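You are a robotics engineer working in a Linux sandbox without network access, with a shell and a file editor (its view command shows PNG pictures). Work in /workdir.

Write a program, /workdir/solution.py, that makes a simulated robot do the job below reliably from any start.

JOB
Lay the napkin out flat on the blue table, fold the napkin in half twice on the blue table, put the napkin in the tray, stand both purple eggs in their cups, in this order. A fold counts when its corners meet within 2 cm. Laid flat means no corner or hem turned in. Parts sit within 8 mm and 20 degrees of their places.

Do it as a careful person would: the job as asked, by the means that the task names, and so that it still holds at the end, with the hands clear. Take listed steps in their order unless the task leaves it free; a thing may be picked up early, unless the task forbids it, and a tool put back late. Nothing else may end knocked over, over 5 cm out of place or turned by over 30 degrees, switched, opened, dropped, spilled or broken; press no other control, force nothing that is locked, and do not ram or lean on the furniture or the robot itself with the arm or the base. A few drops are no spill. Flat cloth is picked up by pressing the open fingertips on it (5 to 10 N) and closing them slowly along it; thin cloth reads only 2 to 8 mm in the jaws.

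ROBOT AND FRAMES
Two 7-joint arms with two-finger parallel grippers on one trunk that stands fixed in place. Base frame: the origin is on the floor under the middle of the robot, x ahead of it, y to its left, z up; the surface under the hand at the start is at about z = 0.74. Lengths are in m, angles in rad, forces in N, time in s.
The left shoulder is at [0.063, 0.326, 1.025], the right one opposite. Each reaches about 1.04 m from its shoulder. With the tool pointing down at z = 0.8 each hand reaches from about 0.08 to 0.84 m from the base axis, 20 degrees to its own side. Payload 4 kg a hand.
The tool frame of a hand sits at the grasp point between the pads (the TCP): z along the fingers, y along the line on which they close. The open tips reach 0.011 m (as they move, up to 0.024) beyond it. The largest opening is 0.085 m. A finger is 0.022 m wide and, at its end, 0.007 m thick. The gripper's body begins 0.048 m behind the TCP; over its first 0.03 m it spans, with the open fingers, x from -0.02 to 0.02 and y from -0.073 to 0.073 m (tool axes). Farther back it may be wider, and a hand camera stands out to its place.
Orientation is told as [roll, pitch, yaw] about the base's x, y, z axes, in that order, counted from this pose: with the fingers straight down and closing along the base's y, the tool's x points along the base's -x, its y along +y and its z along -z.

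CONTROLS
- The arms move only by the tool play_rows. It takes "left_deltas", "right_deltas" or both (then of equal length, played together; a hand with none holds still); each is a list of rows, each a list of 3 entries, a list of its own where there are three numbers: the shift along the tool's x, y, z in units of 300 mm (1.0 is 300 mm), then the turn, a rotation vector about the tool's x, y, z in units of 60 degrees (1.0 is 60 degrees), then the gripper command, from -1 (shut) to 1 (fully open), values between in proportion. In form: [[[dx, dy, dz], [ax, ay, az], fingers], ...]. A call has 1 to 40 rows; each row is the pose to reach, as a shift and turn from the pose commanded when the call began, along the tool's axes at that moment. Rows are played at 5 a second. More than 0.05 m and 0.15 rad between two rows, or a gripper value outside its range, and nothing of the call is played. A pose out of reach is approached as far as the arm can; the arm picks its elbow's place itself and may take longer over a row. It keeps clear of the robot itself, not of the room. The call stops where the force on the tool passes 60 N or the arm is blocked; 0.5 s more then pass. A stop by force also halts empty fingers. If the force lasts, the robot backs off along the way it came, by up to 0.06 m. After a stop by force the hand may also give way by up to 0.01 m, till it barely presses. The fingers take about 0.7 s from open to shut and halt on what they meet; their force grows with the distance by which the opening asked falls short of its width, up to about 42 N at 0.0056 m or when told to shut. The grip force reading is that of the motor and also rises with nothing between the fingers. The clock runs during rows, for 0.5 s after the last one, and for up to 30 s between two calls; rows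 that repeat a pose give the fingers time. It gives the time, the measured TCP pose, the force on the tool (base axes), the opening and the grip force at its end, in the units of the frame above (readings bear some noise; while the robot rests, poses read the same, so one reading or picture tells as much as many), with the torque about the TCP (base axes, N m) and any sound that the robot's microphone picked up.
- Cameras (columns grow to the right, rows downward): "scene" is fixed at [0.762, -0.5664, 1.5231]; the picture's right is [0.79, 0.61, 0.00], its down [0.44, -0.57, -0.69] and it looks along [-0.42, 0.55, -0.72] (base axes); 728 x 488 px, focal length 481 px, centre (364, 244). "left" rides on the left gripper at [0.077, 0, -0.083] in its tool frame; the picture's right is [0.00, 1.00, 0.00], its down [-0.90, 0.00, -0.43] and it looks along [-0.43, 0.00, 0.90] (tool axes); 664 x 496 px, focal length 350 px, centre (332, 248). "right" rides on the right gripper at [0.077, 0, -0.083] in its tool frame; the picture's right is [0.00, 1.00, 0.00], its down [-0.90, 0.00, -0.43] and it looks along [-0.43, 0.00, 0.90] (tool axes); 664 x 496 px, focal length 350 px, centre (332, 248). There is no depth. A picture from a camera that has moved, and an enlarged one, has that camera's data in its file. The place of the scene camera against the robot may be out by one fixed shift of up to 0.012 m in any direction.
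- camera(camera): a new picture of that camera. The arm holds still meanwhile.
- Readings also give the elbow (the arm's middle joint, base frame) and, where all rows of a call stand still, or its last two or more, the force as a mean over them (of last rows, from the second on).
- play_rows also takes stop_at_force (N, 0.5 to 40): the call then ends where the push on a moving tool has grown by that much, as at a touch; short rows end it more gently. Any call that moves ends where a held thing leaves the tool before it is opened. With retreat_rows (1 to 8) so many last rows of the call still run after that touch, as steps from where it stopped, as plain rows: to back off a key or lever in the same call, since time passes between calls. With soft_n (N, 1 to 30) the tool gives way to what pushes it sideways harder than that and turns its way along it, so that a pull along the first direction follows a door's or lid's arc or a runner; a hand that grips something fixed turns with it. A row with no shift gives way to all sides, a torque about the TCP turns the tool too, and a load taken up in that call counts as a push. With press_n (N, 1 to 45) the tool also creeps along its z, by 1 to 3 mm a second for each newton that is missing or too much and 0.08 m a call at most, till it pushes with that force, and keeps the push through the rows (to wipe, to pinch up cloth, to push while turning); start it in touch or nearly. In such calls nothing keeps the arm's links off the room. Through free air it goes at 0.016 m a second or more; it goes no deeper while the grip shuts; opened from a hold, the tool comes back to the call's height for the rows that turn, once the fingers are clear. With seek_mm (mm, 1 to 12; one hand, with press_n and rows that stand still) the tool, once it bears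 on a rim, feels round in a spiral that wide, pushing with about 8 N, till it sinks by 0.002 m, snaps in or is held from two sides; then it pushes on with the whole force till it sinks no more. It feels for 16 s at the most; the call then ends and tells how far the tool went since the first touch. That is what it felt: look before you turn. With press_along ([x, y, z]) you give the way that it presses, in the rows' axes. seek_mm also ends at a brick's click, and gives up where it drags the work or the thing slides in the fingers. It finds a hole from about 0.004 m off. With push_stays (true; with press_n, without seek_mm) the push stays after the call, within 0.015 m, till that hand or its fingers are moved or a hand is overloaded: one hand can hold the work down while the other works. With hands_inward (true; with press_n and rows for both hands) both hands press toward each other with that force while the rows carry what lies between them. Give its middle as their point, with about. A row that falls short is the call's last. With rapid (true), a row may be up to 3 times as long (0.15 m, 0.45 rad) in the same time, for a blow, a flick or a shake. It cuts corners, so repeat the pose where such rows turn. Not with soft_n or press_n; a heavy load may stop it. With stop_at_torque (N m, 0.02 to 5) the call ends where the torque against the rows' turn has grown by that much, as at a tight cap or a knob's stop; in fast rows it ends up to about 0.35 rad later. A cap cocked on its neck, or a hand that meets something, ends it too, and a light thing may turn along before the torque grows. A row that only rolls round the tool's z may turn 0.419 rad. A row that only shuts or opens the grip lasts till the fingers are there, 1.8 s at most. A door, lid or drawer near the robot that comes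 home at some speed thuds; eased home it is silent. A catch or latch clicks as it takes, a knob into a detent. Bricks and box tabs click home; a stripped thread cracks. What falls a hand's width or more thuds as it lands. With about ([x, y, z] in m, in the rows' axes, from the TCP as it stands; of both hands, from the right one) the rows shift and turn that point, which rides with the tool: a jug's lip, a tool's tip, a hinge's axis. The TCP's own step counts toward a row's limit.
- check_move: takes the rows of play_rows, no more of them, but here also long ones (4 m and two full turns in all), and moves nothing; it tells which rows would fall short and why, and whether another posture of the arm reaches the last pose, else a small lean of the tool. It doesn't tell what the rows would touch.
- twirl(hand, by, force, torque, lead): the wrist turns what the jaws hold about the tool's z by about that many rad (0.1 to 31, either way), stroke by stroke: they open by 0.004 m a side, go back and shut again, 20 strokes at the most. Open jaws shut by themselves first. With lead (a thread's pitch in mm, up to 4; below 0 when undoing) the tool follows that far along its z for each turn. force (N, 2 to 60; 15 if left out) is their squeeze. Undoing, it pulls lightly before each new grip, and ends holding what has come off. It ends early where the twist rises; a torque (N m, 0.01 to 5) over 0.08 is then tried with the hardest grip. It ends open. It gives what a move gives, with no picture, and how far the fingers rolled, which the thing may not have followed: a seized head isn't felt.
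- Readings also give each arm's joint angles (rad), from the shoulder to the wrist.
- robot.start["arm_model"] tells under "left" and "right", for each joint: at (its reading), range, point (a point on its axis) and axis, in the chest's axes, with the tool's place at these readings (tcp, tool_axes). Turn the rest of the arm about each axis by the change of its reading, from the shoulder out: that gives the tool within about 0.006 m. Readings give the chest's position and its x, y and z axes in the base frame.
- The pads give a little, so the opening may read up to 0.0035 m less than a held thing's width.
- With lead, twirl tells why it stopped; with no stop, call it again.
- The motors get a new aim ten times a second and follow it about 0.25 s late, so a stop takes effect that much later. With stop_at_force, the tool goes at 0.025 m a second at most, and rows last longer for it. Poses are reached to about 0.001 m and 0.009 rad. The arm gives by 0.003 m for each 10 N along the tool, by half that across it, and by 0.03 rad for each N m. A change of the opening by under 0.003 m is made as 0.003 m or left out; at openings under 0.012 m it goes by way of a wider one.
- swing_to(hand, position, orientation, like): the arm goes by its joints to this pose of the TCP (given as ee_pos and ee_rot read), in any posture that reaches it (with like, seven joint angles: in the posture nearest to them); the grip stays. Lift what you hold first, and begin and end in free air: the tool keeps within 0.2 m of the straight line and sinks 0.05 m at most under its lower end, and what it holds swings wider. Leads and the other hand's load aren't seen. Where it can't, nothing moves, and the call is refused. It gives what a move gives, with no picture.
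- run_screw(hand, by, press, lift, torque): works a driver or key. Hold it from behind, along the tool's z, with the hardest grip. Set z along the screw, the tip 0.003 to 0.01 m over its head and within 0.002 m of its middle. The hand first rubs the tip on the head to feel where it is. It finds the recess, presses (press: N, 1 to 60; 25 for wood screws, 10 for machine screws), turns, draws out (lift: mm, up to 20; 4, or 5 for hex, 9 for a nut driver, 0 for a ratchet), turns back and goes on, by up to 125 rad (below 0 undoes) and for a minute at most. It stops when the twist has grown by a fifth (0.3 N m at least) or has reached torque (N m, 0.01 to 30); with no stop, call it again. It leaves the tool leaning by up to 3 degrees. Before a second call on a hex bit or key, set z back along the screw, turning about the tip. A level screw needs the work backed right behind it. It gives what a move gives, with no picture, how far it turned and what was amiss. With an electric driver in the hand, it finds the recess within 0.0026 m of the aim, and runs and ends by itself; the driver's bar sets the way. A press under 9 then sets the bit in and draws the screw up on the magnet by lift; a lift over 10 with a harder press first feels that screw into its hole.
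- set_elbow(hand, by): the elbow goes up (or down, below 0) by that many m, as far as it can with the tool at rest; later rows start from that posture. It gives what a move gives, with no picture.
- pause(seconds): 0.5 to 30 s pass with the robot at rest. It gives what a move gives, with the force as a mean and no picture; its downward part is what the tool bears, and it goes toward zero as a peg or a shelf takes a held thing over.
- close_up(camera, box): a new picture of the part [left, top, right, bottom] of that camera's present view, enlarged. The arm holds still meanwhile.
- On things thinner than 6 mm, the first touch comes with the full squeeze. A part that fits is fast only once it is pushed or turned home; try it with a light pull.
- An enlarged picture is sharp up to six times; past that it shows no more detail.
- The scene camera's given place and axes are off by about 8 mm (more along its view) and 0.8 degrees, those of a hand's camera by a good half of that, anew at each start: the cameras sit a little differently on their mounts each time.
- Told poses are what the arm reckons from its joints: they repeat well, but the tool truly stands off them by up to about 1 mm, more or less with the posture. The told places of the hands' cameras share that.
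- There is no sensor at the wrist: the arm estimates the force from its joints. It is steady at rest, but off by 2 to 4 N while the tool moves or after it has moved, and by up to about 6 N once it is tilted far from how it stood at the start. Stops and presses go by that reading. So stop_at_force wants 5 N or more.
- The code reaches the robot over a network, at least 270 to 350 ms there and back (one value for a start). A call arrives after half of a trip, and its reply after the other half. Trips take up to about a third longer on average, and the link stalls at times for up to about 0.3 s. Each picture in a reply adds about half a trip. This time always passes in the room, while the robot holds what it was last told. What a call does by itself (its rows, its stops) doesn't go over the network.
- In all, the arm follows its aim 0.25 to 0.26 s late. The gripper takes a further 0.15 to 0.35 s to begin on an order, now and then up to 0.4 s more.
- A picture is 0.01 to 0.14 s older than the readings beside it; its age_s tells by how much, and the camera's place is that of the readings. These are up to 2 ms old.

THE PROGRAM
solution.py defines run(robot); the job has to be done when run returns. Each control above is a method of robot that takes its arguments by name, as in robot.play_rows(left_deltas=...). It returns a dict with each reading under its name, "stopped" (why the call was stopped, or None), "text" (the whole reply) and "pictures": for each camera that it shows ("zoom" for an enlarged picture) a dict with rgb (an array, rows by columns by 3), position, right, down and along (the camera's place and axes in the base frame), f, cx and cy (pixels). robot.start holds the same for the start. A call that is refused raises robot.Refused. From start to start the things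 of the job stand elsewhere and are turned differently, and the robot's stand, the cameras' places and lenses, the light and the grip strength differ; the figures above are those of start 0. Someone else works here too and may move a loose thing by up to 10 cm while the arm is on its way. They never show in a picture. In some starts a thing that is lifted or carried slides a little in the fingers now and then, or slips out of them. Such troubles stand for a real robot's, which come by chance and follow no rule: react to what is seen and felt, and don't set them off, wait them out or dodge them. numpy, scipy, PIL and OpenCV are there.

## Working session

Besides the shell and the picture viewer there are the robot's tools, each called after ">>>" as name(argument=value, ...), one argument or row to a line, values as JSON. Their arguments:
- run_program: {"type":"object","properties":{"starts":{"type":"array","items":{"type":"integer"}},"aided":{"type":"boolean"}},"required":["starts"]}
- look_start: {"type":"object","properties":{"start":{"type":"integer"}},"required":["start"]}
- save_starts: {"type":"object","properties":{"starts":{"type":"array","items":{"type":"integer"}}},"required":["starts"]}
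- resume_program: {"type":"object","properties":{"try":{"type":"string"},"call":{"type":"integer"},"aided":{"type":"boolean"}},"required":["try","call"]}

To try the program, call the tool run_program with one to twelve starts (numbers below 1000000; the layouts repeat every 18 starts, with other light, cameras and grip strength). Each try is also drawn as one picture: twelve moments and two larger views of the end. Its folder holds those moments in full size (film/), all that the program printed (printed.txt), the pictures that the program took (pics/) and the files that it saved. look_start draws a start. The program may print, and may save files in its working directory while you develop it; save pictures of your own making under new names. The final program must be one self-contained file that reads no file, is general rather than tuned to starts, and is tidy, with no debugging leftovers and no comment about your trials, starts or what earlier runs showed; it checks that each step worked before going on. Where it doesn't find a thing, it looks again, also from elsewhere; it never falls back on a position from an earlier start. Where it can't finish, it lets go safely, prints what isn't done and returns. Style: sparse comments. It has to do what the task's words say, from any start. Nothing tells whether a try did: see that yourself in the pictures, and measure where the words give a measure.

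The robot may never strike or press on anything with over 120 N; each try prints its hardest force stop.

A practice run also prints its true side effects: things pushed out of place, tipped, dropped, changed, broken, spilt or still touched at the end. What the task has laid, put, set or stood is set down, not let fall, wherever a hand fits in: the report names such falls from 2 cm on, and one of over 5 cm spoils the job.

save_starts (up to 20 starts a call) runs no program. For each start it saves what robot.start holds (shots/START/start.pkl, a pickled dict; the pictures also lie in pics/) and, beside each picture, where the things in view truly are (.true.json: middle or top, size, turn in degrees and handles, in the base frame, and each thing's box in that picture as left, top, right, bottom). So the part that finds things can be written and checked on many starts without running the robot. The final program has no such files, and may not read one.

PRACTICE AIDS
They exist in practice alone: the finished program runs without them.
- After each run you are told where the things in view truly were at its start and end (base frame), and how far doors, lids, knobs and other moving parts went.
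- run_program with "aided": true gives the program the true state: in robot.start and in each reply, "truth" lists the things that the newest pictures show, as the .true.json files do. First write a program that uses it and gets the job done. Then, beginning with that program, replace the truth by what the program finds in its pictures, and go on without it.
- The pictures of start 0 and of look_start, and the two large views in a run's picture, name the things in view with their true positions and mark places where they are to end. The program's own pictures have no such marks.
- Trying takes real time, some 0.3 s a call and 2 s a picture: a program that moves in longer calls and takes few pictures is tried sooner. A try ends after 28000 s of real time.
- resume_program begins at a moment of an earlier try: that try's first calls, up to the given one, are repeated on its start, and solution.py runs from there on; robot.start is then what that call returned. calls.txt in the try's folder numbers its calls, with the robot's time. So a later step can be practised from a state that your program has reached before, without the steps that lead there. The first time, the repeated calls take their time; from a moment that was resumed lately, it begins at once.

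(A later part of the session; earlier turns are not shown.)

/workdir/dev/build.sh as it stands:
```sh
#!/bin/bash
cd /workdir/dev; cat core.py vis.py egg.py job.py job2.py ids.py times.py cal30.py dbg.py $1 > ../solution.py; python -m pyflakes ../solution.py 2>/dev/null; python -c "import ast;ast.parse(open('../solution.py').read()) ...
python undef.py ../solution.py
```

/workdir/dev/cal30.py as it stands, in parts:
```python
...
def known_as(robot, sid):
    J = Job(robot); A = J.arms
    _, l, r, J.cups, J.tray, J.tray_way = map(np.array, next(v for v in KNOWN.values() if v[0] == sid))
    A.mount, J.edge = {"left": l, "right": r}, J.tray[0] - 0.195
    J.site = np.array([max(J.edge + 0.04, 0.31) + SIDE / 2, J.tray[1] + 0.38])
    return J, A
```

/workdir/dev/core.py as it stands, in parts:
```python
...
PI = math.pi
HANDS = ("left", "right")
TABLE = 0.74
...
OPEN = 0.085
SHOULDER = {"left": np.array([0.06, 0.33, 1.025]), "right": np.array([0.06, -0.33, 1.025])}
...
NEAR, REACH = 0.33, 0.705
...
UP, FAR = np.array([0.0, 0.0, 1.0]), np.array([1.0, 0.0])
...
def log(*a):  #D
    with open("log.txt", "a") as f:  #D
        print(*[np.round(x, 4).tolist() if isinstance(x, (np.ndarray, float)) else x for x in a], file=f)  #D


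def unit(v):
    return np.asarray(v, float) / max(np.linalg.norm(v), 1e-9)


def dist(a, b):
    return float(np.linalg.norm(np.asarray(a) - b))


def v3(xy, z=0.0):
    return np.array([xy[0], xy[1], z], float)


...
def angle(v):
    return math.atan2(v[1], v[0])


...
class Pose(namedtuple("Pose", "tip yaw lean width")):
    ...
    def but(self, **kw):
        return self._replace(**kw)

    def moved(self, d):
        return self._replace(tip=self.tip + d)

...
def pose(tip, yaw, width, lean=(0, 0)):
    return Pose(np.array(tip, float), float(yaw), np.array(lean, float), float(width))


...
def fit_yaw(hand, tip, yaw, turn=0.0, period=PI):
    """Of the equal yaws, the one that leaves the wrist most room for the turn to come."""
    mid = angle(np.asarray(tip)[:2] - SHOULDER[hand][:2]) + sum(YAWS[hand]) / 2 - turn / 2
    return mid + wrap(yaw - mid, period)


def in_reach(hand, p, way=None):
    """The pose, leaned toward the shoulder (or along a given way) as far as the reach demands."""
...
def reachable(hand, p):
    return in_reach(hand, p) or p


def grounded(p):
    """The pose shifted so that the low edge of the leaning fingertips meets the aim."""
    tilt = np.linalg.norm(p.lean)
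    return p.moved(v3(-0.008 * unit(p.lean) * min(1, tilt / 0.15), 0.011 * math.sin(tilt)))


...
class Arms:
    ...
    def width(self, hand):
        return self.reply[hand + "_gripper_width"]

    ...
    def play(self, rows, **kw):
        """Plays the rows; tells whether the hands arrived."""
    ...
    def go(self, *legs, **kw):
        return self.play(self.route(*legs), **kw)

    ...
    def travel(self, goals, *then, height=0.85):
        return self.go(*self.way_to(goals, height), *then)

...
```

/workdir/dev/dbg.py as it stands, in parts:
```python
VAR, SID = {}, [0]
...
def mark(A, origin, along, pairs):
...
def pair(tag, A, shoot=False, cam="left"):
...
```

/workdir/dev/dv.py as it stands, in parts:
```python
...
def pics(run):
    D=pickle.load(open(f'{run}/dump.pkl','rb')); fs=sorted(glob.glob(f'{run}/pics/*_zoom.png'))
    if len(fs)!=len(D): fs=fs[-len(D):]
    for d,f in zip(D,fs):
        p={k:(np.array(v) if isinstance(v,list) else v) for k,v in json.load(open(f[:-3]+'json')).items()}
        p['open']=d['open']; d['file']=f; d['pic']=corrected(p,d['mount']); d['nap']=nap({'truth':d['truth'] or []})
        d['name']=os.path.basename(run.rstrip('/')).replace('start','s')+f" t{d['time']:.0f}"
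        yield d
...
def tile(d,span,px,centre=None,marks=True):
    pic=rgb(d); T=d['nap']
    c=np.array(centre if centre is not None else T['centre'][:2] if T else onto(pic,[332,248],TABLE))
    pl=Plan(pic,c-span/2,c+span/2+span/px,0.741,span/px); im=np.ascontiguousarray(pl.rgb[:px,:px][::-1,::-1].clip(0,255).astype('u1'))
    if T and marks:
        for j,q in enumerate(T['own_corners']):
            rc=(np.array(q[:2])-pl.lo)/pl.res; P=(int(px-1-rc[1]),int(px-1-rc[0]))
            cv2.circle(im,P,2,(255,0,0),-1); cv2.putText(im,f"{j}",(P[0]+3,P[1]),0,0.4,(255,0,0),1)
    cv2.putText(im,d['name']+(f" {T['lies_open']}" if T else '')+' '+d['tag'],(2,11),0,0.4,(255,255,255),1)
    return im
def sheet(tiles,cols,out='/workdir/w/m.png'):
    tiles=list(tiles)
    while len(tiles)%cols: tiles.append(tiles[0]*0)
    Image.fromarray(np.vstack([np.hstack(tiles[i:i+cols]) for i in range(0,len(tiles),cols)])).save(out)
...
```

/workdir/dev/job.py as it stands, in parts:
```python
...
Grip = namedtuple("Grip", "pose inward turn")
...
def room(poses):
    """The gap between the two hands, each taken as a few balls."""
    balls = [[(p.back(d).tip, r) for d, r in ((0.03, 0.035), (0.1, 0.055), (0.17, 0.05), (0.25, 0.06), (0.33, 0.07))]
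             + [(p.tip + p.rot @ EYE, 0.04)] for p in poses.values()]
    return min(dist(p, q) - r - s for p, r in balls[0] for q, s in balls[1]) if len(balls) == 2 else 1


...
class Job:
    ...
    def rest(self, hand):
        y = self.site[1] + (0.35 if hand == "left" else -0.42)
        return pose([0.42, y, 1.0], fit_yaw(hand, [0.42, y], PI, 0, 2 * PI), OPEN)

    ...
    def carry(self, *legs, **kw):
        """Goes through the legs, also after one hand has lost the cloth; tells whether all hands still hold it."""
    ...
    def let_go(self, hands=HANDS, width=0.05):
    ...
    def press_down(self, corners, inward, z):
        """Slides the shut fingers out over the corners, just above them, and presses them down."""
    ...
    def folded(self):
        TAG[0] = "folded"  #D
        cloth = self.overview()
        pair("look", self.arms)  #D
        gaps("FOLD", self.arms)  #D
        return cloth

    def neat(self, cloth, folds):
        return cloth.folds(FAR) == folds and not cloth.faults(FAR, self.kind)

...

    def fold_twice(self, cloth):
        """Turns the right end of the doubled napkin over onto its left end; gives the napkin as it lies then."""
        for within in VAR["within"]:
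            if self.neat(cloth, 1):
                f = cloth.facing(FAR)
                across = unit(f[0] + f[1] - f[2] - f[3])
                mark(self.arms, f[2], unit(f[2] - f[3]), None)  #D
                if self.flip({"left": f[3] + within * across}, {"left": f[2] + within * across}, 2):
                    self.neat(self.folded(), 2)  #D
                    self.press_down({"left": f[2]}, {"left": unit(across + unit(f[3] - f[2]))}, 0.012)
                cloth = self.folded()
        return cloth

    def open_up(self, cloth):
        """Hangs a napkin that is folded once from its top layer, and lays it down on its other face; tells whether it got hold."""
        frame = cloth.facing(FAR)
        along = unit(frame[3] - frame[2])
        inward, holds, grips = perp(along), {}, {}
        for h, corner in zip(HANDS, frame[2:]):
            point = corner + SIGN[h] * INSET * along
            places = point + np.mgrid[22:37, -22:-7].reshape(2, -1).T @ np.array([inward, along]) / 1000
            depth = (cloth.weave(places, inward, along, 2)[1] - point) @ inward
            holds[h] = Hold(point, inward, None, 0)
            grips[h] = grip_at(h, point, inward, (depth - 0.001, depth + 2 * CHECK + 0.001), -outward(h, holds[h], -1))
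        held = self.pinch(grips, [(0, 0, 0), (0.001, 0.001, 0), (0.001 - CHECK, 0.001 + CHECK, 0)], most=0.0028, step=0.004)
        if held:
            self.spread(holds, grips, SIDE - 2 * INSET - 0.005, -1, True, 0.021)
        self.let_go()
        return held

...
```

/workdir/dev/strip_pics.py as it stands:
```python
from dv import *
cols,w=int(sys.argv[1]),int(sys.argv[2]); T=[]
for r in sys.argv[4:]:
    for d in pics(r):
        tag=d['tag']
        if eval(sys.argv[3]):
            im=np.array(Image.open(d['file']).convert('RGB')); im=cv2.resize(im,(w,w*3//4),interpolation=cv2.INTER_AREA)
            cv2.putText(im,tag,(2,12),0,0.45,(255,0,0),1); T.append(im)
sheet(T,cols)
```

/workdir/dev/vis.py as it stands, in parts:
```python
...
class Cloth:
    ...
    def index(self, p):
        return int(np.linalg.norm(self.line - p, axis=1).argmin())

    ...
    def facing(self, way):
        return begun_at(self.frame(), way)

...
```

View /workdir/w/m.png

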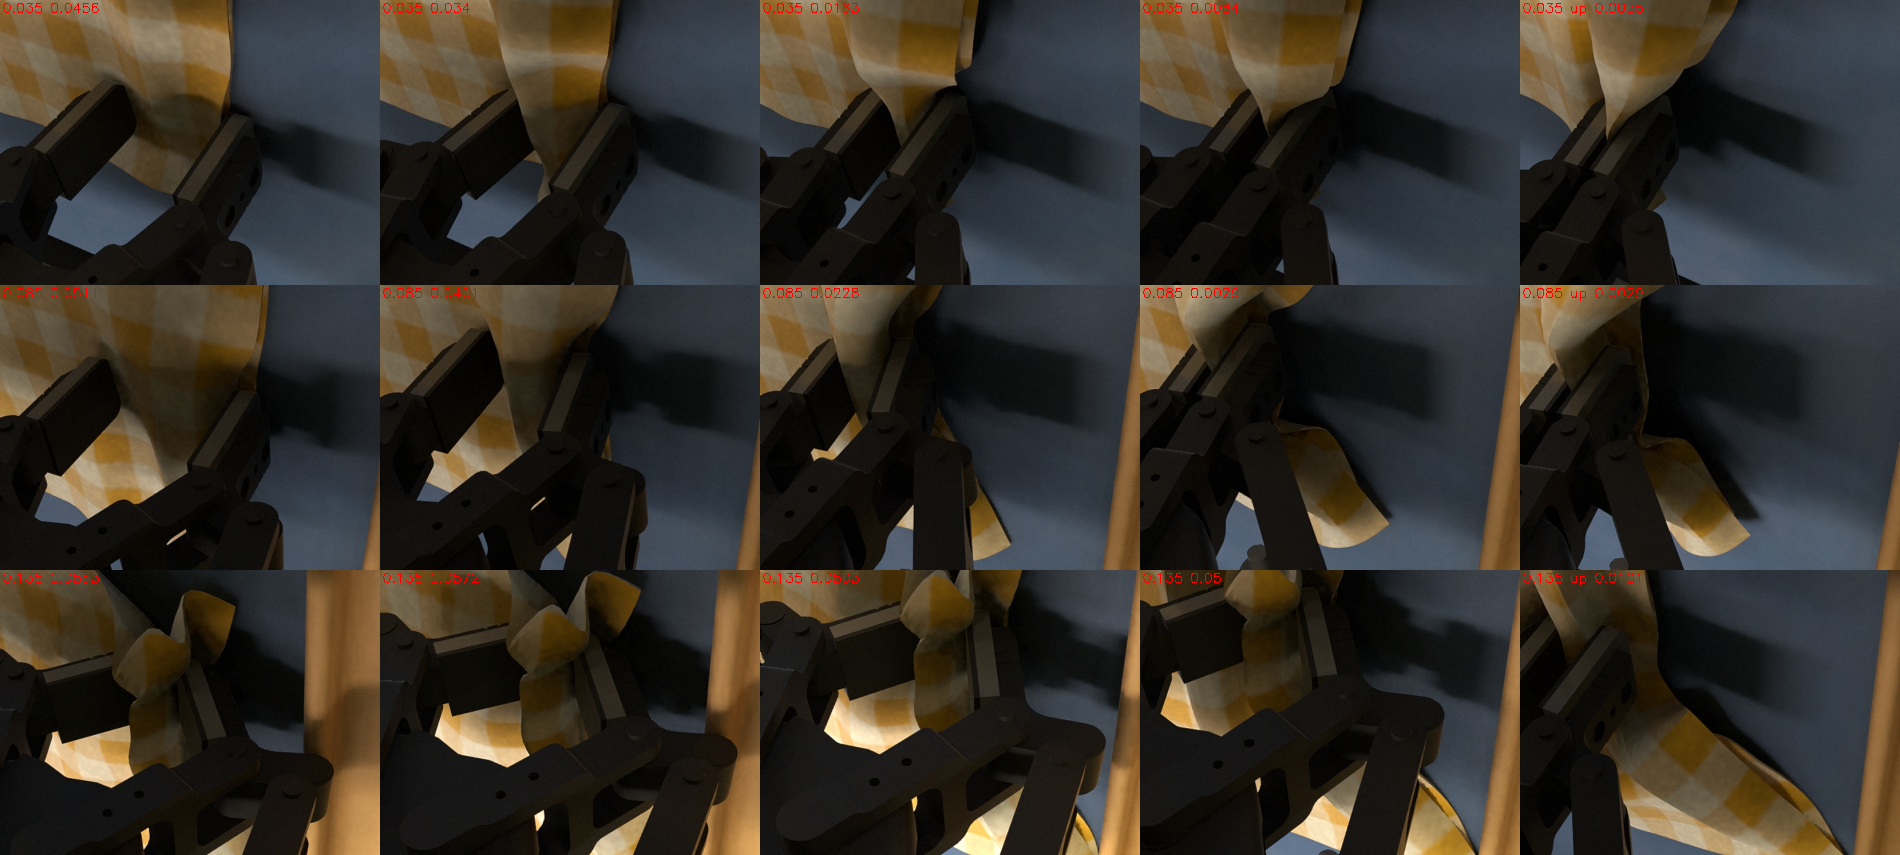

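```bash
cd /workdir/runs; for r in 072_start*; do echo "== ${r:4} $(awk '/TRIAL/{exit} /@(carried|look|swept)|MEND|pinch/{print}' $r/log.txt | tac | awk '{print} /@carried/{c=1; next} c&&/pinch/{exit}' | tac | uniq | sed -E "s/ \[\]//; s/\('(l|r)[a-z]+', \[([^]]*)\], [0-9.]+, /(\2 /g; s/, /,/g; s/'//g; s/ +/ /g" | tr '\n' ' ')"; done | cut -c1-420
```

```text
== start30  pinch 117.9 [(0.04,0.0 0.0021),(0.04,-0.15 0.0021)]  @carried [-44,10,9] [-48,-12,1] B [0,0,0] [7,-2,2] [0.0021,0.0021]  @look [-46,6,15] [-48,-4,6] B [0,0,0] [7,-2,2] MEND [left,right] [left,right]  @swept [4,7,3] [2,-19,78] B [28,-1,0] [37,-1,0]  @look [4,7,2] [7,-3,9] B [28,-1,0] [38,-1,-4] 
== start31  pinch 151.6 [(0.04,0.0 0.0019),(0.07,-0.46 0.0016)]  @carried [-45,12,9] [-20,-13,30] B [18,-3,0] [2,-1,0] [0.0019,0.0016]  @look [-24,19,19] [-30,10,0] B [21,1,0] [1,-2,0] MEND [left] [left,right]  @swept [-7,20,17] [-30,10,0] B [18,0,0] [1,-2,0]  @look [-7,20,16] [-30,10,0] B [19,0,0] [1,-2,0] 
== start32  pinch 241.3 [(0.04,0.0 0.0019),(0.04,-0.0 0.0019)]  @carried [-46,6,6] [-60,-26,10] B [0,0,0] [10,-2,3] [0.0019,0.0019]  @look [-2,0,16] [2,-10,14] B [2,0,0] [11,-1,0] MEND [right] [right]  @swept [-2,0,15] [3,-7,8] B [2,0,0] [11,0,1]  @look [-2,0,16] [2,-4,7] B [4,8,0] [24,6,1] 
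== start33  pinch 170.7 [(0.04,0.0 0.0019),(0.04,-0.61 0.0017)]  @carried [-32,6,4] [-40,-12,29] B [-2,1,0] [15,0,0] [0.0019,0.0017]  @look [-42,7,9] [-51,-2,22] B [0,4,0] [17,1,0] MEND [left,right] [left,right]  @swept [3,14,8] [0,0,1] B [-2,1,0] [15,-1,0]  @look [3,13,7] [0,0,1] B [-2,1,0] [15,-1,0] 
== start34  pinch 115.7 [(0.04,0.0 0.0019),(0.04,0.0 0.0019)]  @carried [-37,1,11] [-49,-11,11] B [0,1,0] [9,4,0] [0.0019,0.0019]  @look [-32,-2,16] [-48,-5,11] B [0,1,0] [9,4,0] MEND [left,right] [left,right]  @swept [-4,-1,13] [2,-9,12] B [12,-1,0] [21,5,0]  @look [-4,-1,13] [2,-9,12] B [12,-1,0] [21,5,0] 
== start35  pinch 380.7 [(0.04,-0.0 0.0019),(0.02,-0.19 0.0052)]  @carried [-45,11,15] [-44,-12,6] B [4,0,0] [2,1,0] [0.0019,0.0019]  @look [-2,8,7] [-6,-5,23] B [4,-1,-3] [4,1,0] MEND [left,right] [left,right]  @swept [4,3,1] [3,-4,8] B [23,2,-4] [0,3,0]  @look [3,3,0] [3,-4,8] B [24,3,-4] [0,3,0] 
== start36  pinch 117.3 [(0.04,0.01 0.0019),(0.04,-0.0 0.0043)]  @carried [-39,1,8] [-43,-7,12] B [1,0,0] [9,1,0] [0.0019,0.0019]  @look [-9,-2,17] [-7,-7,13] B [1,0,0] [8,1,0] MEND [left] [left]  @swept [0,-5,11] [-7,-7,13] B [-3,-1,0] [8,1,0]  @look [0,-5,11] [-7,-7,13] B [-3,-1,0] [8,1,0] 
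== start37  pinch 194.6 [(0.04,0.01 0.0016),(0.04,0.0 0.0016)]  @carried [-66,8,13] [-8,-3,15] B [28,5,-1] [-9,-1,1] [0.0016,0.0016]  @look [-14,11,13] [-2,-3,3] B [27,5,0] [-9,-1,-3] MEND [left] [left]  @swept [-9,6,2] [-3,-3,4] B [57,13,-7] [-14,2,-4]  @look [-8,7,4] [-3,-3,4] B [58,13,-5] [-14,2,-4] 
== start38  pinch 226.9 [(0.04,0.01 0.0017),(0.04,-0.0 0.0017)]  @carried [-19,24,30] [-26,-13,5] B [11,3,0] [-6,0,1] [0.0017,0.0017]  @look [-3,10,8] [-7,-8,11] B [9,3,0] [38,0,-5] 
== start39  pinch 130.8 [(0.04,0.0 0.002),(0.03,-0.54 0.002)]  @carried [-25,18,21] [-43,-6,13] B [-3,-4,0] [3,1,0] [0.002,0.002]  @look [-26,17,33] [-49,-1,11] B [-2,-3,0] [3,1,0] MEND [left,right] [left,right]  @swept [16,11,0] [0,-5,6] B [-3,-2,0] [2,-3,0]  @look [16,11,0] [-1,-4,6] B [-3,-2,0] [3,-3,0] 
== start40  pinch 198.3 [(0.04,-0.0 0.0036),(0.04,-0.18 0.004)]  @carried [-16,3,19] [-27,-6,-3] B [0,-1,0] [2,1,0] [0.0016,0.002]  @look [-8,2,3] [-19,-6,5] B [-1,-1,0] [2,1,1] MEND [right] [right]  @swept [-8,2,3] [-6,-6,8] B [-1,-1,0] [0,2,0]  @look [-8,2,3] [-5,-6,8] B [-1,-1,0] [1,2,-1] 
== start41  pinch 90.6 [(0.04,0.0 0.0019),(0.05,-0.19 0.0015)]  @carried [-32,1,6] [-27,-11,20] B [-1,2,0] [5,-1,0] [0.0019,0.0015]  @look [2,4,15] [-28,-6,15] B [-1,1,0] [5,-1,0] MEND [left,right] [left,right]  @swept [18,6,5] [1,-3,11] B [6,-1,0] [3,-1,0]  @look [17,6,6] [3,-2,8] B [7,-1,0] [3,-1,0] 
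```

```bash
cd /workdir/dev; cat > t27.py <<'E'
from dv import *
T=[]
for r in sys.argv[1:]:
    ds=[d for d in pics(r) if d['tag']=='folded']
    a=ds[0]; b=next((d for d in ds[1:3] if d['time']-a['time']>10),a)
    for d in (a,b):
        c=np.array(d['nap']['centre'][:2]); T.append(tile(d,0.42,420,c)[95:335])
        cv2.putText(T[-1],d['name'],(2,11),0,0.4,(255,255,255),1)
sheet(T,4)
E
python t27.py ../runs/072_start*
```

```text
(no output)
```

View /workdir/w/m.png

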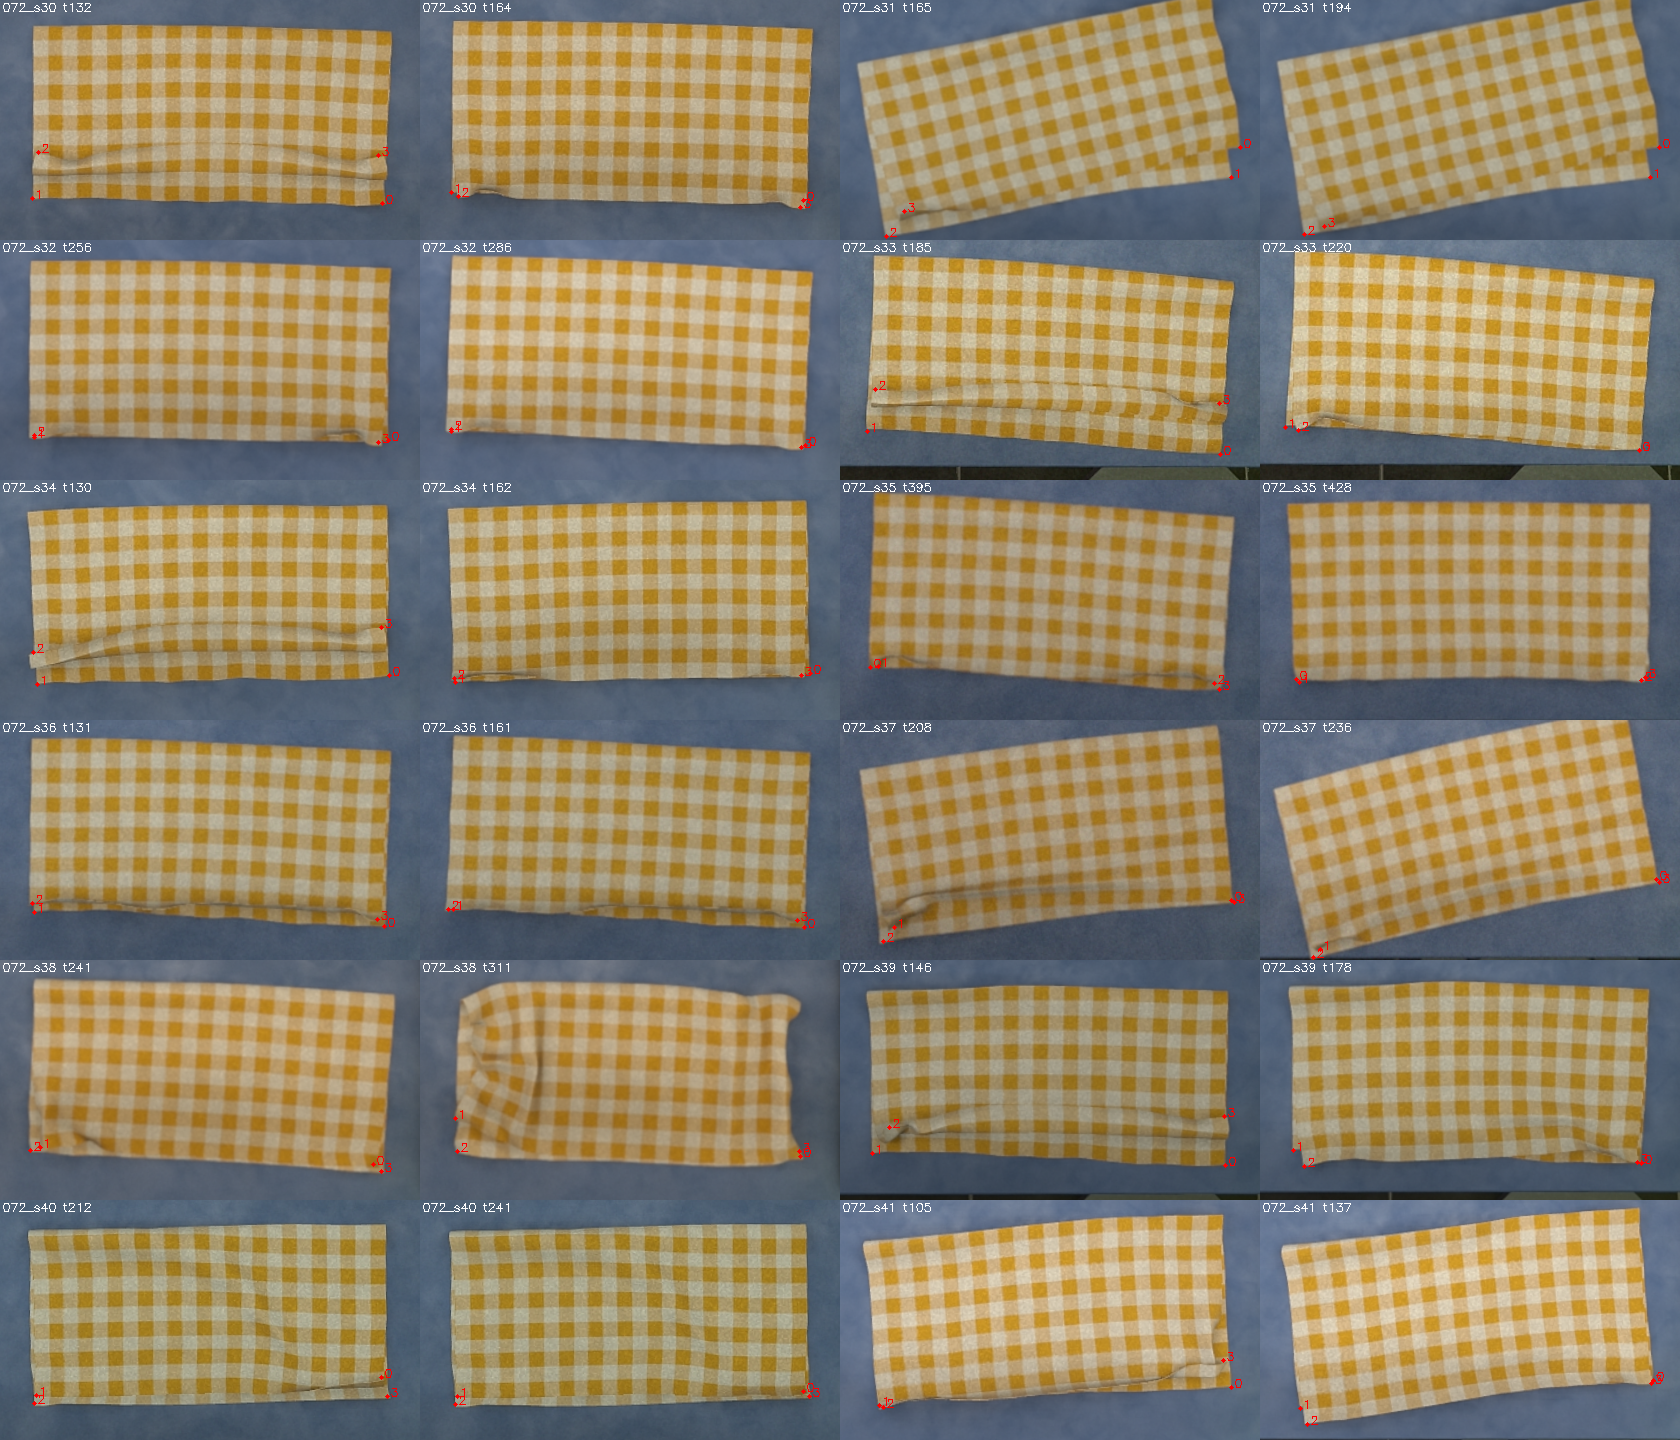

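```bash
cd /workdir/runs; for r in 068_start* 057_start* 067_start*; do echo "== $r $(awk '/CYCLE/{printf "%s ", $2} /@hung|@landed|  hung/{printf "%s ", $0} /^FOLD/{print; exit}' $r/log.txt | sed -E 's/, /,/g; s/ +/ /g; s/\[0\.00[0-9]*,0\.00[0-9]*\] @/@/g')"; done | cut -c1-330
```

```text
== 068_start30 w1 hung [0.0015,0.0021] FOLD 143.8 open 0.5 gap [9,21]
== 068_start31 w-1 w1 w-1 hung [0.0019,0.0019] FOLD 213.4 open 0.52 gap [17,33]
== 068_start32 w1 w-1 hung [0.0019,0.0019] FOLD 180.1 open 0.51 gap [5,9]
== 068_start33 w1 w-1 hung [0.0024,0.0024] FOLD 186.3 open 0.5 gap [8,11]
== 068_start34 w1 w-1T hung [0.0019,0.0019] FOLD 218.6 open 0.51 gap [6,16]
== 068_start35 w1 w-1 w1 hung [0.0019,0.003] FOLD 220.4 open 0.5 gap [2,2]
== 068_start36 w1 hung [0.0019,0.0019] FOLD 152.5 open 0.51 gap [7,7]
== 068_start37 w1 w-1T hung [0.0024,0.0028] FOLD 220.2 open 0.48 gap [12,25]
== 068_start38 w1 hung [0.002,0.002] FOLD 140.6 open 0.52 gap [7,8]
== 068_start39 w1 w-1 hung [0.0023,0.0023] FOLD 202.3 open 0.48 gap [4,7]
== 068_start40 w1 w-1 w1T hung [0.002,0.002] FOLD 219.2 open 0.51 gap [2,9]
== 068_start41 w1 hung [0.0019,0.0019] FOLD 149.8 open 0.51 gap [2,8]
== 057_start18 w1 FOLD 188.9 open 0.51 gap [5,6]
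== 057_start19 w1 w1 w1 w-1 w1 w-1 FOLD 361.9 open 0.48 gap [7,35]
== 057_start20 w1 FOLD 192.3 open 0.51 gap [6,6]
== 057_start21 w1 w-1 FOLD 220.8 open 0.51 gap [3,6]
== 057_start22 w1 w-1 FOLD 227.5 open 0.51 gap [5,7]
== 057_start23 w1 FOLD 170.5 open 0.47 gap [42,259]
== 057_start24 w1 w1 w-1T w-1 w1T FOLD 439.2 open 0.52 gap [22,34]
== 057_start25 w1 FOLD 196.4 open 0.51 gap [2,5]
== 057_start26 w1 w1 FOLD 220.9 open 0.48 gap [39,264]
== 057_start27 w1 FOLD 201.1 open 0.51 gap [4,7]
== 057_start28 w1 FOLD 194.8 open 0.51 gap [5,7]
== 057_start29 w1 w-1 FOLD 226.7 open 0.51 gap [6,15]
== 067_start30 w1 hung [0.0021,0.0021] FOLD 229.6 open 0.51 gap [2,9]
== 067_start31 w-1 w1 w-1T FOLD 306.6 open 0.27 gap 316
== 067_start32 w1 w-1 FOLD 237.3 open 0.9 gap [306,324]
== 067_start33 w1 w-1 w1T hung [0.0019,0.0019] FOLD 308.8 open 0.49 gap [22,33]
== 067_start34 w1 hung [0.0019,0.0015] FOLD 210.4 open 0.51 gap [12,18]
== 067_start35 w1 w-1 w1 FOLD 291.6 open 0.26 gap 305
== 067_start36 w1 hung [0.0016,0.0016] FOLD 169.6 open 0.51 gap [8,10]
== 067_start37 w1 hung [0.0012,0.0016] FOLD 203.4 open 0.5 gap [6,6]
== 067_start38 w1 hung [0.002,0.0014] FOLD 219.8 open 0.51 gap [5,9]
== 067_start39 w1 w-1 hung [0.0012,0.002] FOLD 247.1 open 0.5 gap [4,5]
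== 067_start40 w1 w-1 hung [0.002,0.002] FOLD 246.6 open 0.51 gap [5,6]
== 067_start41 w1 w-1 hung [0.0011,0.0019] FOLD 273.8 open 0.51 gap [9,20]
```

```bash
cd /workdir/dev; cat > t28.py <<'E'
from dv import *
T=[]
for r in sys.argv[1:]:
    ds=[d for d in pics(r) if d['tag']=='folded']
    if not ds: continue
    d=ds[0]; C=np.array(d['nap']['own_corners'])
    g=sorted(dist(p,q) for p,q in itertools.combinations(C,2))[1]
    if g>0.012:
        T.append(tile(d,0.46,400)); cv2.putText(T[-1],f"{g*1000:.0f} z"+str(np.rint((C[:,2]-TABLE)*1000).astype(int)),(2,25),0,0.4,(255,255,255),1)
sheet(T,4)
E
python t28.py ../runs/057_start* ../runs/067_start* ../runs/068_start*
```

```text
(no output)
```

View /workdir/w/m.png

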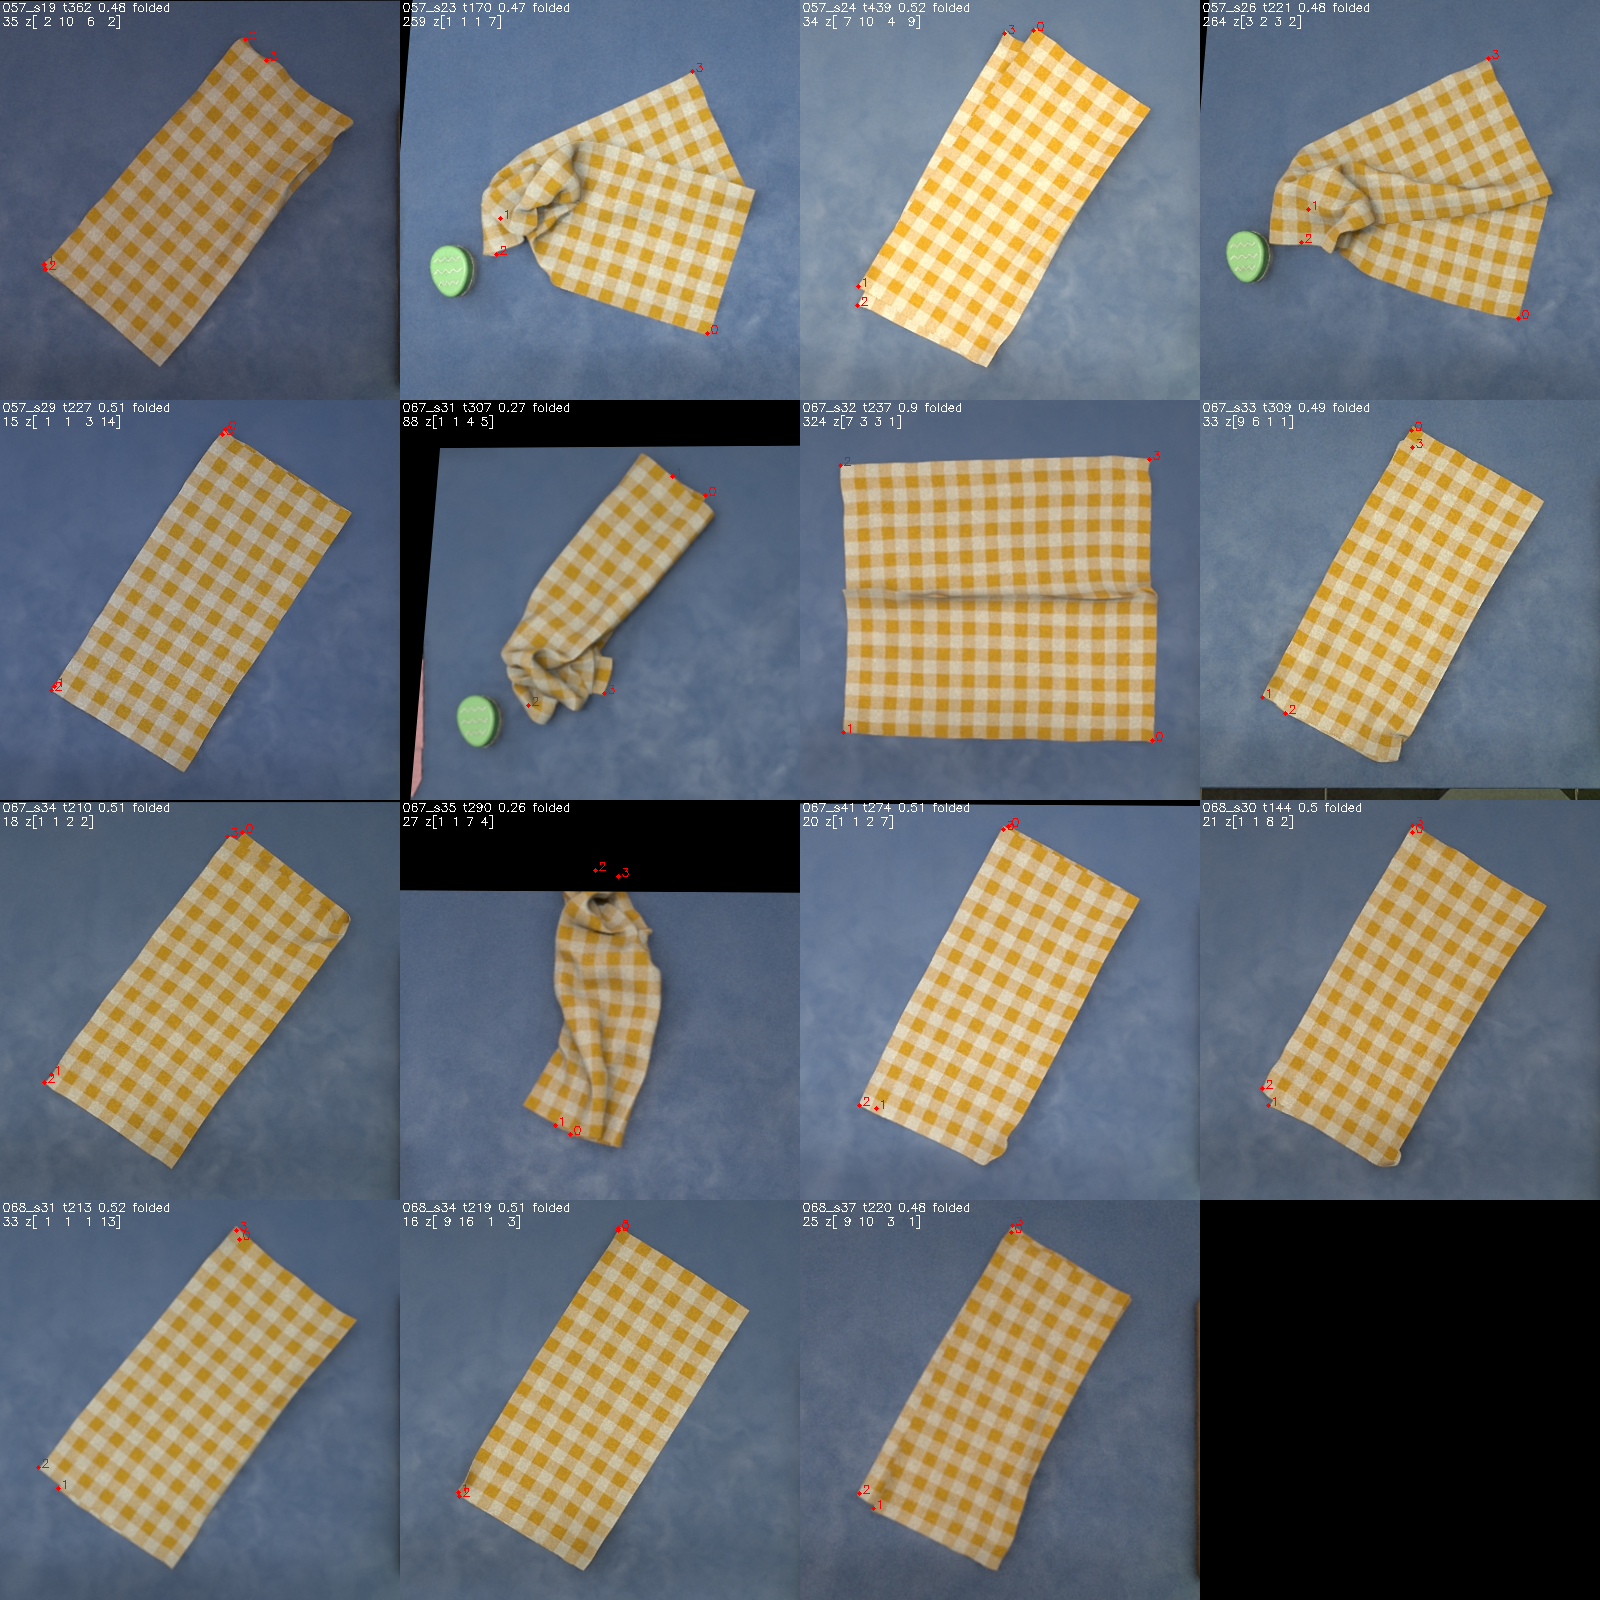

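```bash
cd /workdir/dev; cp job.py job_v72.py; python - <<'E'
s=open('job.py').read()
a=s.index('    def fold_twice(self, cloth):'); b=s.index('    def open_up(self, cloth):')
new='''    def gather(self, grips, hands):
        """Presses the fingers down and shuts those of the given hands by sweeping the outer finger in."""
        A = self.arms
        now = dict(A.at)
        A.play([{h: now[h].but(width=now[h].width * f).moved(v3(g.inward) * now[h].width / 2 * (1 - f)) if h in hands else now[h] for h, g in grips.items()}
                for f in [1] * 4 + list(np.linspace(1, 0.35, 6)) + [0] * 3], press_n=7)

    def turn_end(self, f, within):
        """Takes the right end of the doubled napkin over to its left end; the right hand raises it, so that the left gets both layers."""
        A = self.arms
        along, across = unit(f[2] - f[3]), unit(f[0] + f[1] - f[2] - f[3])
        ends = {"left": (f[3] + within * across, f[2] + within * across), "right": (f[0] - 0.016 * across, f[1] - 0.016 * across)}

        def at(h, back, t, z, width=0.0):
            start, goal = ends[h]
            tip = v3(start + along * (0.038 - width / 2) + (goal - start - VAR["short"] * along) * t, TABLE + z)
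            return grounded(pose(tip, fit_yaw(h, start, angle(across) + PI, 0, 2 * PI), width, across * (VAR["apart"] * (h == "right") - back)))

        def strain(back):
            near, far = dist(at("left", back, 1, 0).wrist, SHOULDER["left"]), dist(at("right", back, 0, 0).wrist, SHOULDER["right"])
            return max(0.25 - near, far - REACH, 0) + 0.01 * abs(back - 0.16)

        def over(t, z, hands=HANDS):
            return {h: in_reach(h, at(h, back, t, z), along) or reachable(h, at(h, back, t, z).but(lean=np.zeros(2))) for h in hands}

        back = min(np.arange(0, 0.45, 0.02), key=strain)
        grips = {h: Grip(p.but(lean=p.lean - 0.05 * along), along, 0) for h in HANDS for p in [at(h, back, 0, 0.001, 0.043)]}
        log("  back", back, strain(back), room({h: g.pose for h, g in grips.items()}), over(1, 0.01)["right"].lean)  #D
        A.travel({h: g.pose.back(0.04) for h, g in grips.items()}, ({h: g.pose.back(0.005) for h, g in grips.items()}, 0.03), height=0.78)
        self.gather(grips, ["right"])
        A.go(({"right": A.at["right"].moved(v3(-0.004 * across, VAR["raise"]))}, 0.01))
        pair("raised", A, True)  #D
        self.gather({"left": grips["left"]}, ["left"])
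        log("  pinch2", [A.width(h) for h in HANDS])  #D
        hands = HANDS
        if VAR["early"]:
            hands = ["left"]
            self.let_go(["right"], 0.04)
            A.travel({"right": self.rest("right")})
        self.carry((over(0.08, 0.04, hands), 0.025), (over(0.2, 0.08, hands), 0.025), (over(0.2, 0.08, hands), 1, 2))
        pair("lifted", A, True)  #D
        arc = [(over(t, z, hands), 0.025) for t, z in ((0.3, 0.095), (0.5, 0.11), (0.75, 0.085), (0.9, 0.045))]
        arrived = self.carry(*arc, (over(1, 0.01, hands), 0.015))
        pair("carried", A, True)  #D
        self.let_go(hands, OPEN)
        return arrived

    def fold_twice(self, cloth):
        """Turns the right end of the doubled napkin over onto its left end; gives the napkin as it lies then."""
        f = cloth.facing(FAR)
        across = unit(f[0] + f[1] - f[2] - f[3])
        mark(self.arms, f[2], unit(f[2] - f[3]), None)  #D
        if self.turn_end(f, 0.055):
            self.neat(self.folded(), 2)  #D
            self.press_down({"left": f[2]}, {"left": unit(across + unit(f[3] - f[2]))}, 0.012)
        return self.folded()

'''
open('job.py','w').write(s[:a]+new+s[b:])
E
cat > e33.py <<'E'


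def main(robot):
    J, A = known_as(robot, 30)
    VAR.update(short=0.07, apart=0.54, early=1); VAR["raise"] = 0.02
    J.kind = (0, 0)
    J.fold_twice(J.folded())
E
./build.sh e33.py; cat mk.py | head -60
```

```text
undefined: {}
"""kinematic mock: mk.py sid 'code using J, A'"""
import pickle, json, sys, os, runpy, numpy as np, math
from scipy.spatial.transform import Rotation as Rot
F=np.diag([-1.,1,-1])
class Robot:
    class Refused(Exception): pass
    def __init__(s,n):
        s.start=pickle.load(open(f'/workdir/shots/{n}/start.pkl','rb')); s.r=dict(s.start,stopped=None,text='')
    def play_rows(s,rapid=False,**k):
        for h in ('left','right'):
            rows=k.get(h+'_deltas')
            if not rows: continue
            assert len(rows)<=40
            R=Rot.from_euler('xyz',s.r[h+'_ee_rot']).as_matrix()@F; p=np.array(s.r[h+'_ee_pos']); q0,Q0=p,R; n=len(rows)
            for d,a,g in rows:
                q=p+R@np.array(d)*0.3; Q=R@Rot.from_rotvec(np.array(a)*math.pi/3).as_matrix()
                assert np.linalg.norm(q-q0)<0.05*(1+2*rapid) and Rot.from_matrix(Q0.T@Q).magnitude()<0.15*(1+2*rapid)
                q0,Q0=q,Q
            s.r[h+'_ee_pos']=q.tolist(); s.r[h+'_ee_rot']=Rot.from_matrix(Q@F).as_euler('xyz').tolist(); s.r[h+'_gripper_width']=max(0.003,(g+1)/2*0.085)
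        s.r['time']+=n*0.2+0.9
        print(round(s.r['time'],1),n,*[np.round(s.r[h+'_ee_pos']+s.r[h+'_ee_rot']+[s.r[h+'_gripper_width']],3).tolist() for h in ('left','right') if h+'_deltas' in k],*[x for x in k if 'deltas' not in x])
        return dict(s.r)
    def swing_to(s,hand,position,orientation,like=None):
        s.r[hand+'_ee_pos']=position; s.r[hand+'_ee_rot']=orientation; return dict(s.r)
    def close_up(s,camera,box): return dict(pictures={'zoom':s.start['pictures'][camera]})
os.chdir('/tmp'); open('log.txt','w')
G=runpy.run_path('/workdir/solution.py'); G=G['run'].__globals__
sid=int(sys.argv[1]); G['J']=J=G['Job'](Robot(sid)); G['A']=J.arms; G['quick'](J,sid); J.arms.seen={}
exec(sys.argv[2],G)
```

```bash
cd /workdir/dev; for c in "0.26,0.085" "0.31,0.085" "0.31,0.285" "0.377,0.285" "0.377,0.135"; do python mk.py 9 "
VAR.update(short=0.07, apart=0.54, early=0); VAR['raise']=0.02
x,y=$c
J.turn_end(np.array([(x+.177,y-.177),(x+.177,y+.177),(x,y+.177),(x,y-.177)]),0.055)" | tail -3 | cut -c1-200; grep back /tmp/log.txt; done
```

```text
14.1 7 [0.318, 0.003, 0.845, -0.0, 0.1, 3.142, 0.003] [0.423, 0.003, 0.846, 0.0, -0.44, -3.142, 0.003]
18.2 16 [0.318, 0.23, 0.775, -0.0, 0.1, 3.142, 0.003] [0.423, 0.226, 0.776, -0.203, -0.437, -3.096, 0.003]
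20.3 6 [0.312, 0.23, 0.835, -0.0, 0.1, 3.142, 0.085] [0.449, 0.215, 0.829, -0.203, -0.437, -3.096, 0.085]
  back 0.1 0.0006 -0.0228 [0.44, -0.19]
14.1 7 [0.369, 0.003, 0.845, 0.0, 0.16, 3.142, 0.003] [0.472, 0.003, 0.846, -0.0, -0.38, -3.142, 0.003]
18.2 16 [0.369, 0.23, 0.775, 0.0, 0.16, 3.142, 0.003] [0.472, 0.223, 0.775, -0.305, -0.374, -3.083, 0.003]
20.3 6 [0.36, 0.23, 0.835, 0.0, 0.16, 3.142, 0.085] [0.494, 0.207, 0.829, -0.305, -0.374, -3.083, 0.085]
  back 0.16 0.0 -0.0232 [0.38, -0.29]
14.3 7 [0.368, 0.203, 0.846, -0.0, 0.2, 3.142, 0.003] [0.471, 0.198, 0.846, -0.208, -0.338, -3.106, 0.003]
18.4 16 [0.368, 0.43, 0.776, 0.0, 0.2, 3.142, 0.003] [0.47, 0.411, 0.766, -1.002, -0.287, -2.984, 0.003]
20.5 6 [0.356, 0.43, 0.835, 0.0, 0.2, 3.142, 0.085] [0.487, 0.362, 0.797, -1.002, -0.287, -2.984, 0.085]
  back 0.2 0.0004 -0.0217 [0.34, -0.97]
14.3 7 [0.431, 0.203, 0.846, 0.0, 0.4, 3.142, 0.003] [0.534, 0.198, 0.845, -0.211, -0.139, -3.127, 0.003]
18.4 16 [0.431, 0.43, 0.776, 0.0, 0.4, 3.142, 0.003] [0.533, 0.41, 0.764, -1.025, -0.117, -3.076, 0.003]
20.5 6 [0.407, 0.43, 0.832, 0.0, 0.4, 3.142, 0.085] [0.54, 0.359, 0.795, -1.025, -0.117, -3.076, 0.085]
  back 0.4 0.0024 -0.0132 [0.14, -1.02]
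13.9 7 [0.436, 0.053, 0.845, 0.0, 0.16, 3.142, 0.003] [0.539, 0.051, 0.846, -0.063, -0.38, -3.129, 0.003]
18.0 16 [0.436, 0.28, 0.775, 0.0, 0.16, 3.142, 0.003] [0.538, 0.264, 0.77, -0.763, -0.345, -3.002, 0.003]
20.1 6 [0.427, 0.28, 0.835, 0.0, 0.16, 3.142, 0.085] [0.558, 0.225, 0.811, -0.763, -0.345, -3.002, 0.085]
  back 0.16 0.0 -0.0232 [0.38, -0.73]
```

>>> resume_program(
  try="072_start30",
  call=55,
  aided=true,
)

```text
start 30: the program ran to its end; ended at 215 s after 21 calls; force stops 0; side effects: none; picture: runs/074_start30/film.png
truly, at the start (base frame, m): napkin middle [0.517, 0.199, 0.758], its own corners [[0.492, 0.151, 0.741], [0.405, 0.19, 0.751], [0.485, 0.29, 0.74], [0.679, 0.183, 0.741]], 30% lying open; blue table top [0.547, 0.298, 0.74], turned 90.0 degrees; breakfast tray top [0.402, -0.18, 0.745], turned -90.0 degrees; purple egg middle [0.627, -0.377, 0.761], turned 65.0 degrees; purple egg middle [0.32, -0.406, 0.761], turned -14.0 degrees; double egg cup middle [0.525, -0.18, 0.76], turned 90.0 degrees; tray middle [0.402, -0.18, 0.75], turned -90.0 degrees; drying stand middle [0.437, -0.365, 0.747], turned -180.0 degrees; green iced cake middle [0.367, 0.5, 0.752], turned -175.0 degrees; pink cake box right back ear middle [0.488, 0.592, 0.741], turned to 0.0 degrees (shut 90.0, open 0.0); pink cake box right side middle [0.4, 0.592, 0.741], turned to 0.0 degrees (shut 90.0, open 0.0); pink cake box right lid wing middle [0.574, 0.602, 0.741], turned to 0.0 degrees (shut 90.0, open 0.0)
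truly, at the end (base frame, m): napkin middle [0.382, 0.238, 0.744], its own corners [[0.259, 0.105, 0.741], [0.315, 0.357, 0.741], [0.311, 0.351, 0.741], [0.326, 0.353, 0.746]], 35% lying open; blue table top [0.547, 0.298, 0.74], turned 90.0 degrees; breakfast tray top [0.402, -0.18, 0.745], turned -90.0 degrees; purple egg middle [0.627, -0.377, 0.761], turned 65.0 degrees; purple egg middle [0.32, -0.406, 0.761], turned -14.0 degrees; tray middle [0.402, -0.18, 0.75], turned -90.0 degrees; double egg cup middle [0.525, -0.18, 0.76], turned 90.0 degrees; drying stand middle [0.437, -0.365, 0.747], turned -180.0 degrees
truly, parts that move: pink cake box right back ear turns from 90 (shut) to 0 (open) degrees: 0 at the start, 0 to 0 on the way, 0 at the end; pink cake box right side turns from 90 (shut) to 0 (open) degrees: 0 at the start, 0 to 0 on the way, 0 at the end; pink cake box right lid wing turns from 90 (shut) to 0 (open) degrees: 0 at the start, 0 to 0 on the way, 0 at the end; pink cake box right front ear turns from 90 (shut) to 0 (open) degrees: -0 at the start, -0 to -0 on the way, -0 at the end; pink cake box front wall turns from 90 (shut) to 0 (open) degrees: -0 at the start, -0 to -0 on the way, -0 at the end; pink cake box wall top turns from 90 (shut) to 0 (open) degrees: -0 at the start, -0 to -0 on the way, -0 at the end; pink cake box inner wall turns from 90 (shut) to 0 (open) degrees: 0 at the start, 0 to 0 on the way, 0 at the end
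```

```bash
cd /workdir/dev; grep -vE "^(overview)" ../runs/074_start30/log.txt | cut -c1-200; python strip_pics.py 3 600 "True" ../runs/074_start30
```

```text
FOLD 165.3 open 0.5 gap [8, 12]
  back 0.16 0.0 -0.0204 [0.364, -0.567]
  @raised [-351,-2,10] [-354,-8,3] B [0,0,0] [0,0,0] [0.0029]
  pinch2 [0.0051, 0.0029]
  @lifted [-257,-7,90] [-347,-14,12] B [0,0,0] [0,0,1] [0.0021]
  @carried [-39,-9,20] [-253,47,1] B [0,0,0] [1,0,-1] [0.0021]
  @look [-9,-11,10] [-253,49,0] B [0,0,0] [1,0,-2] []
FOLD 199.7 open 0.35 gap 258
  @look [-4,-11,5] [-253,49,0] B [0,0,0] [1,0,-2] []
FOLD 214.3 open 0.35 gap 258
```

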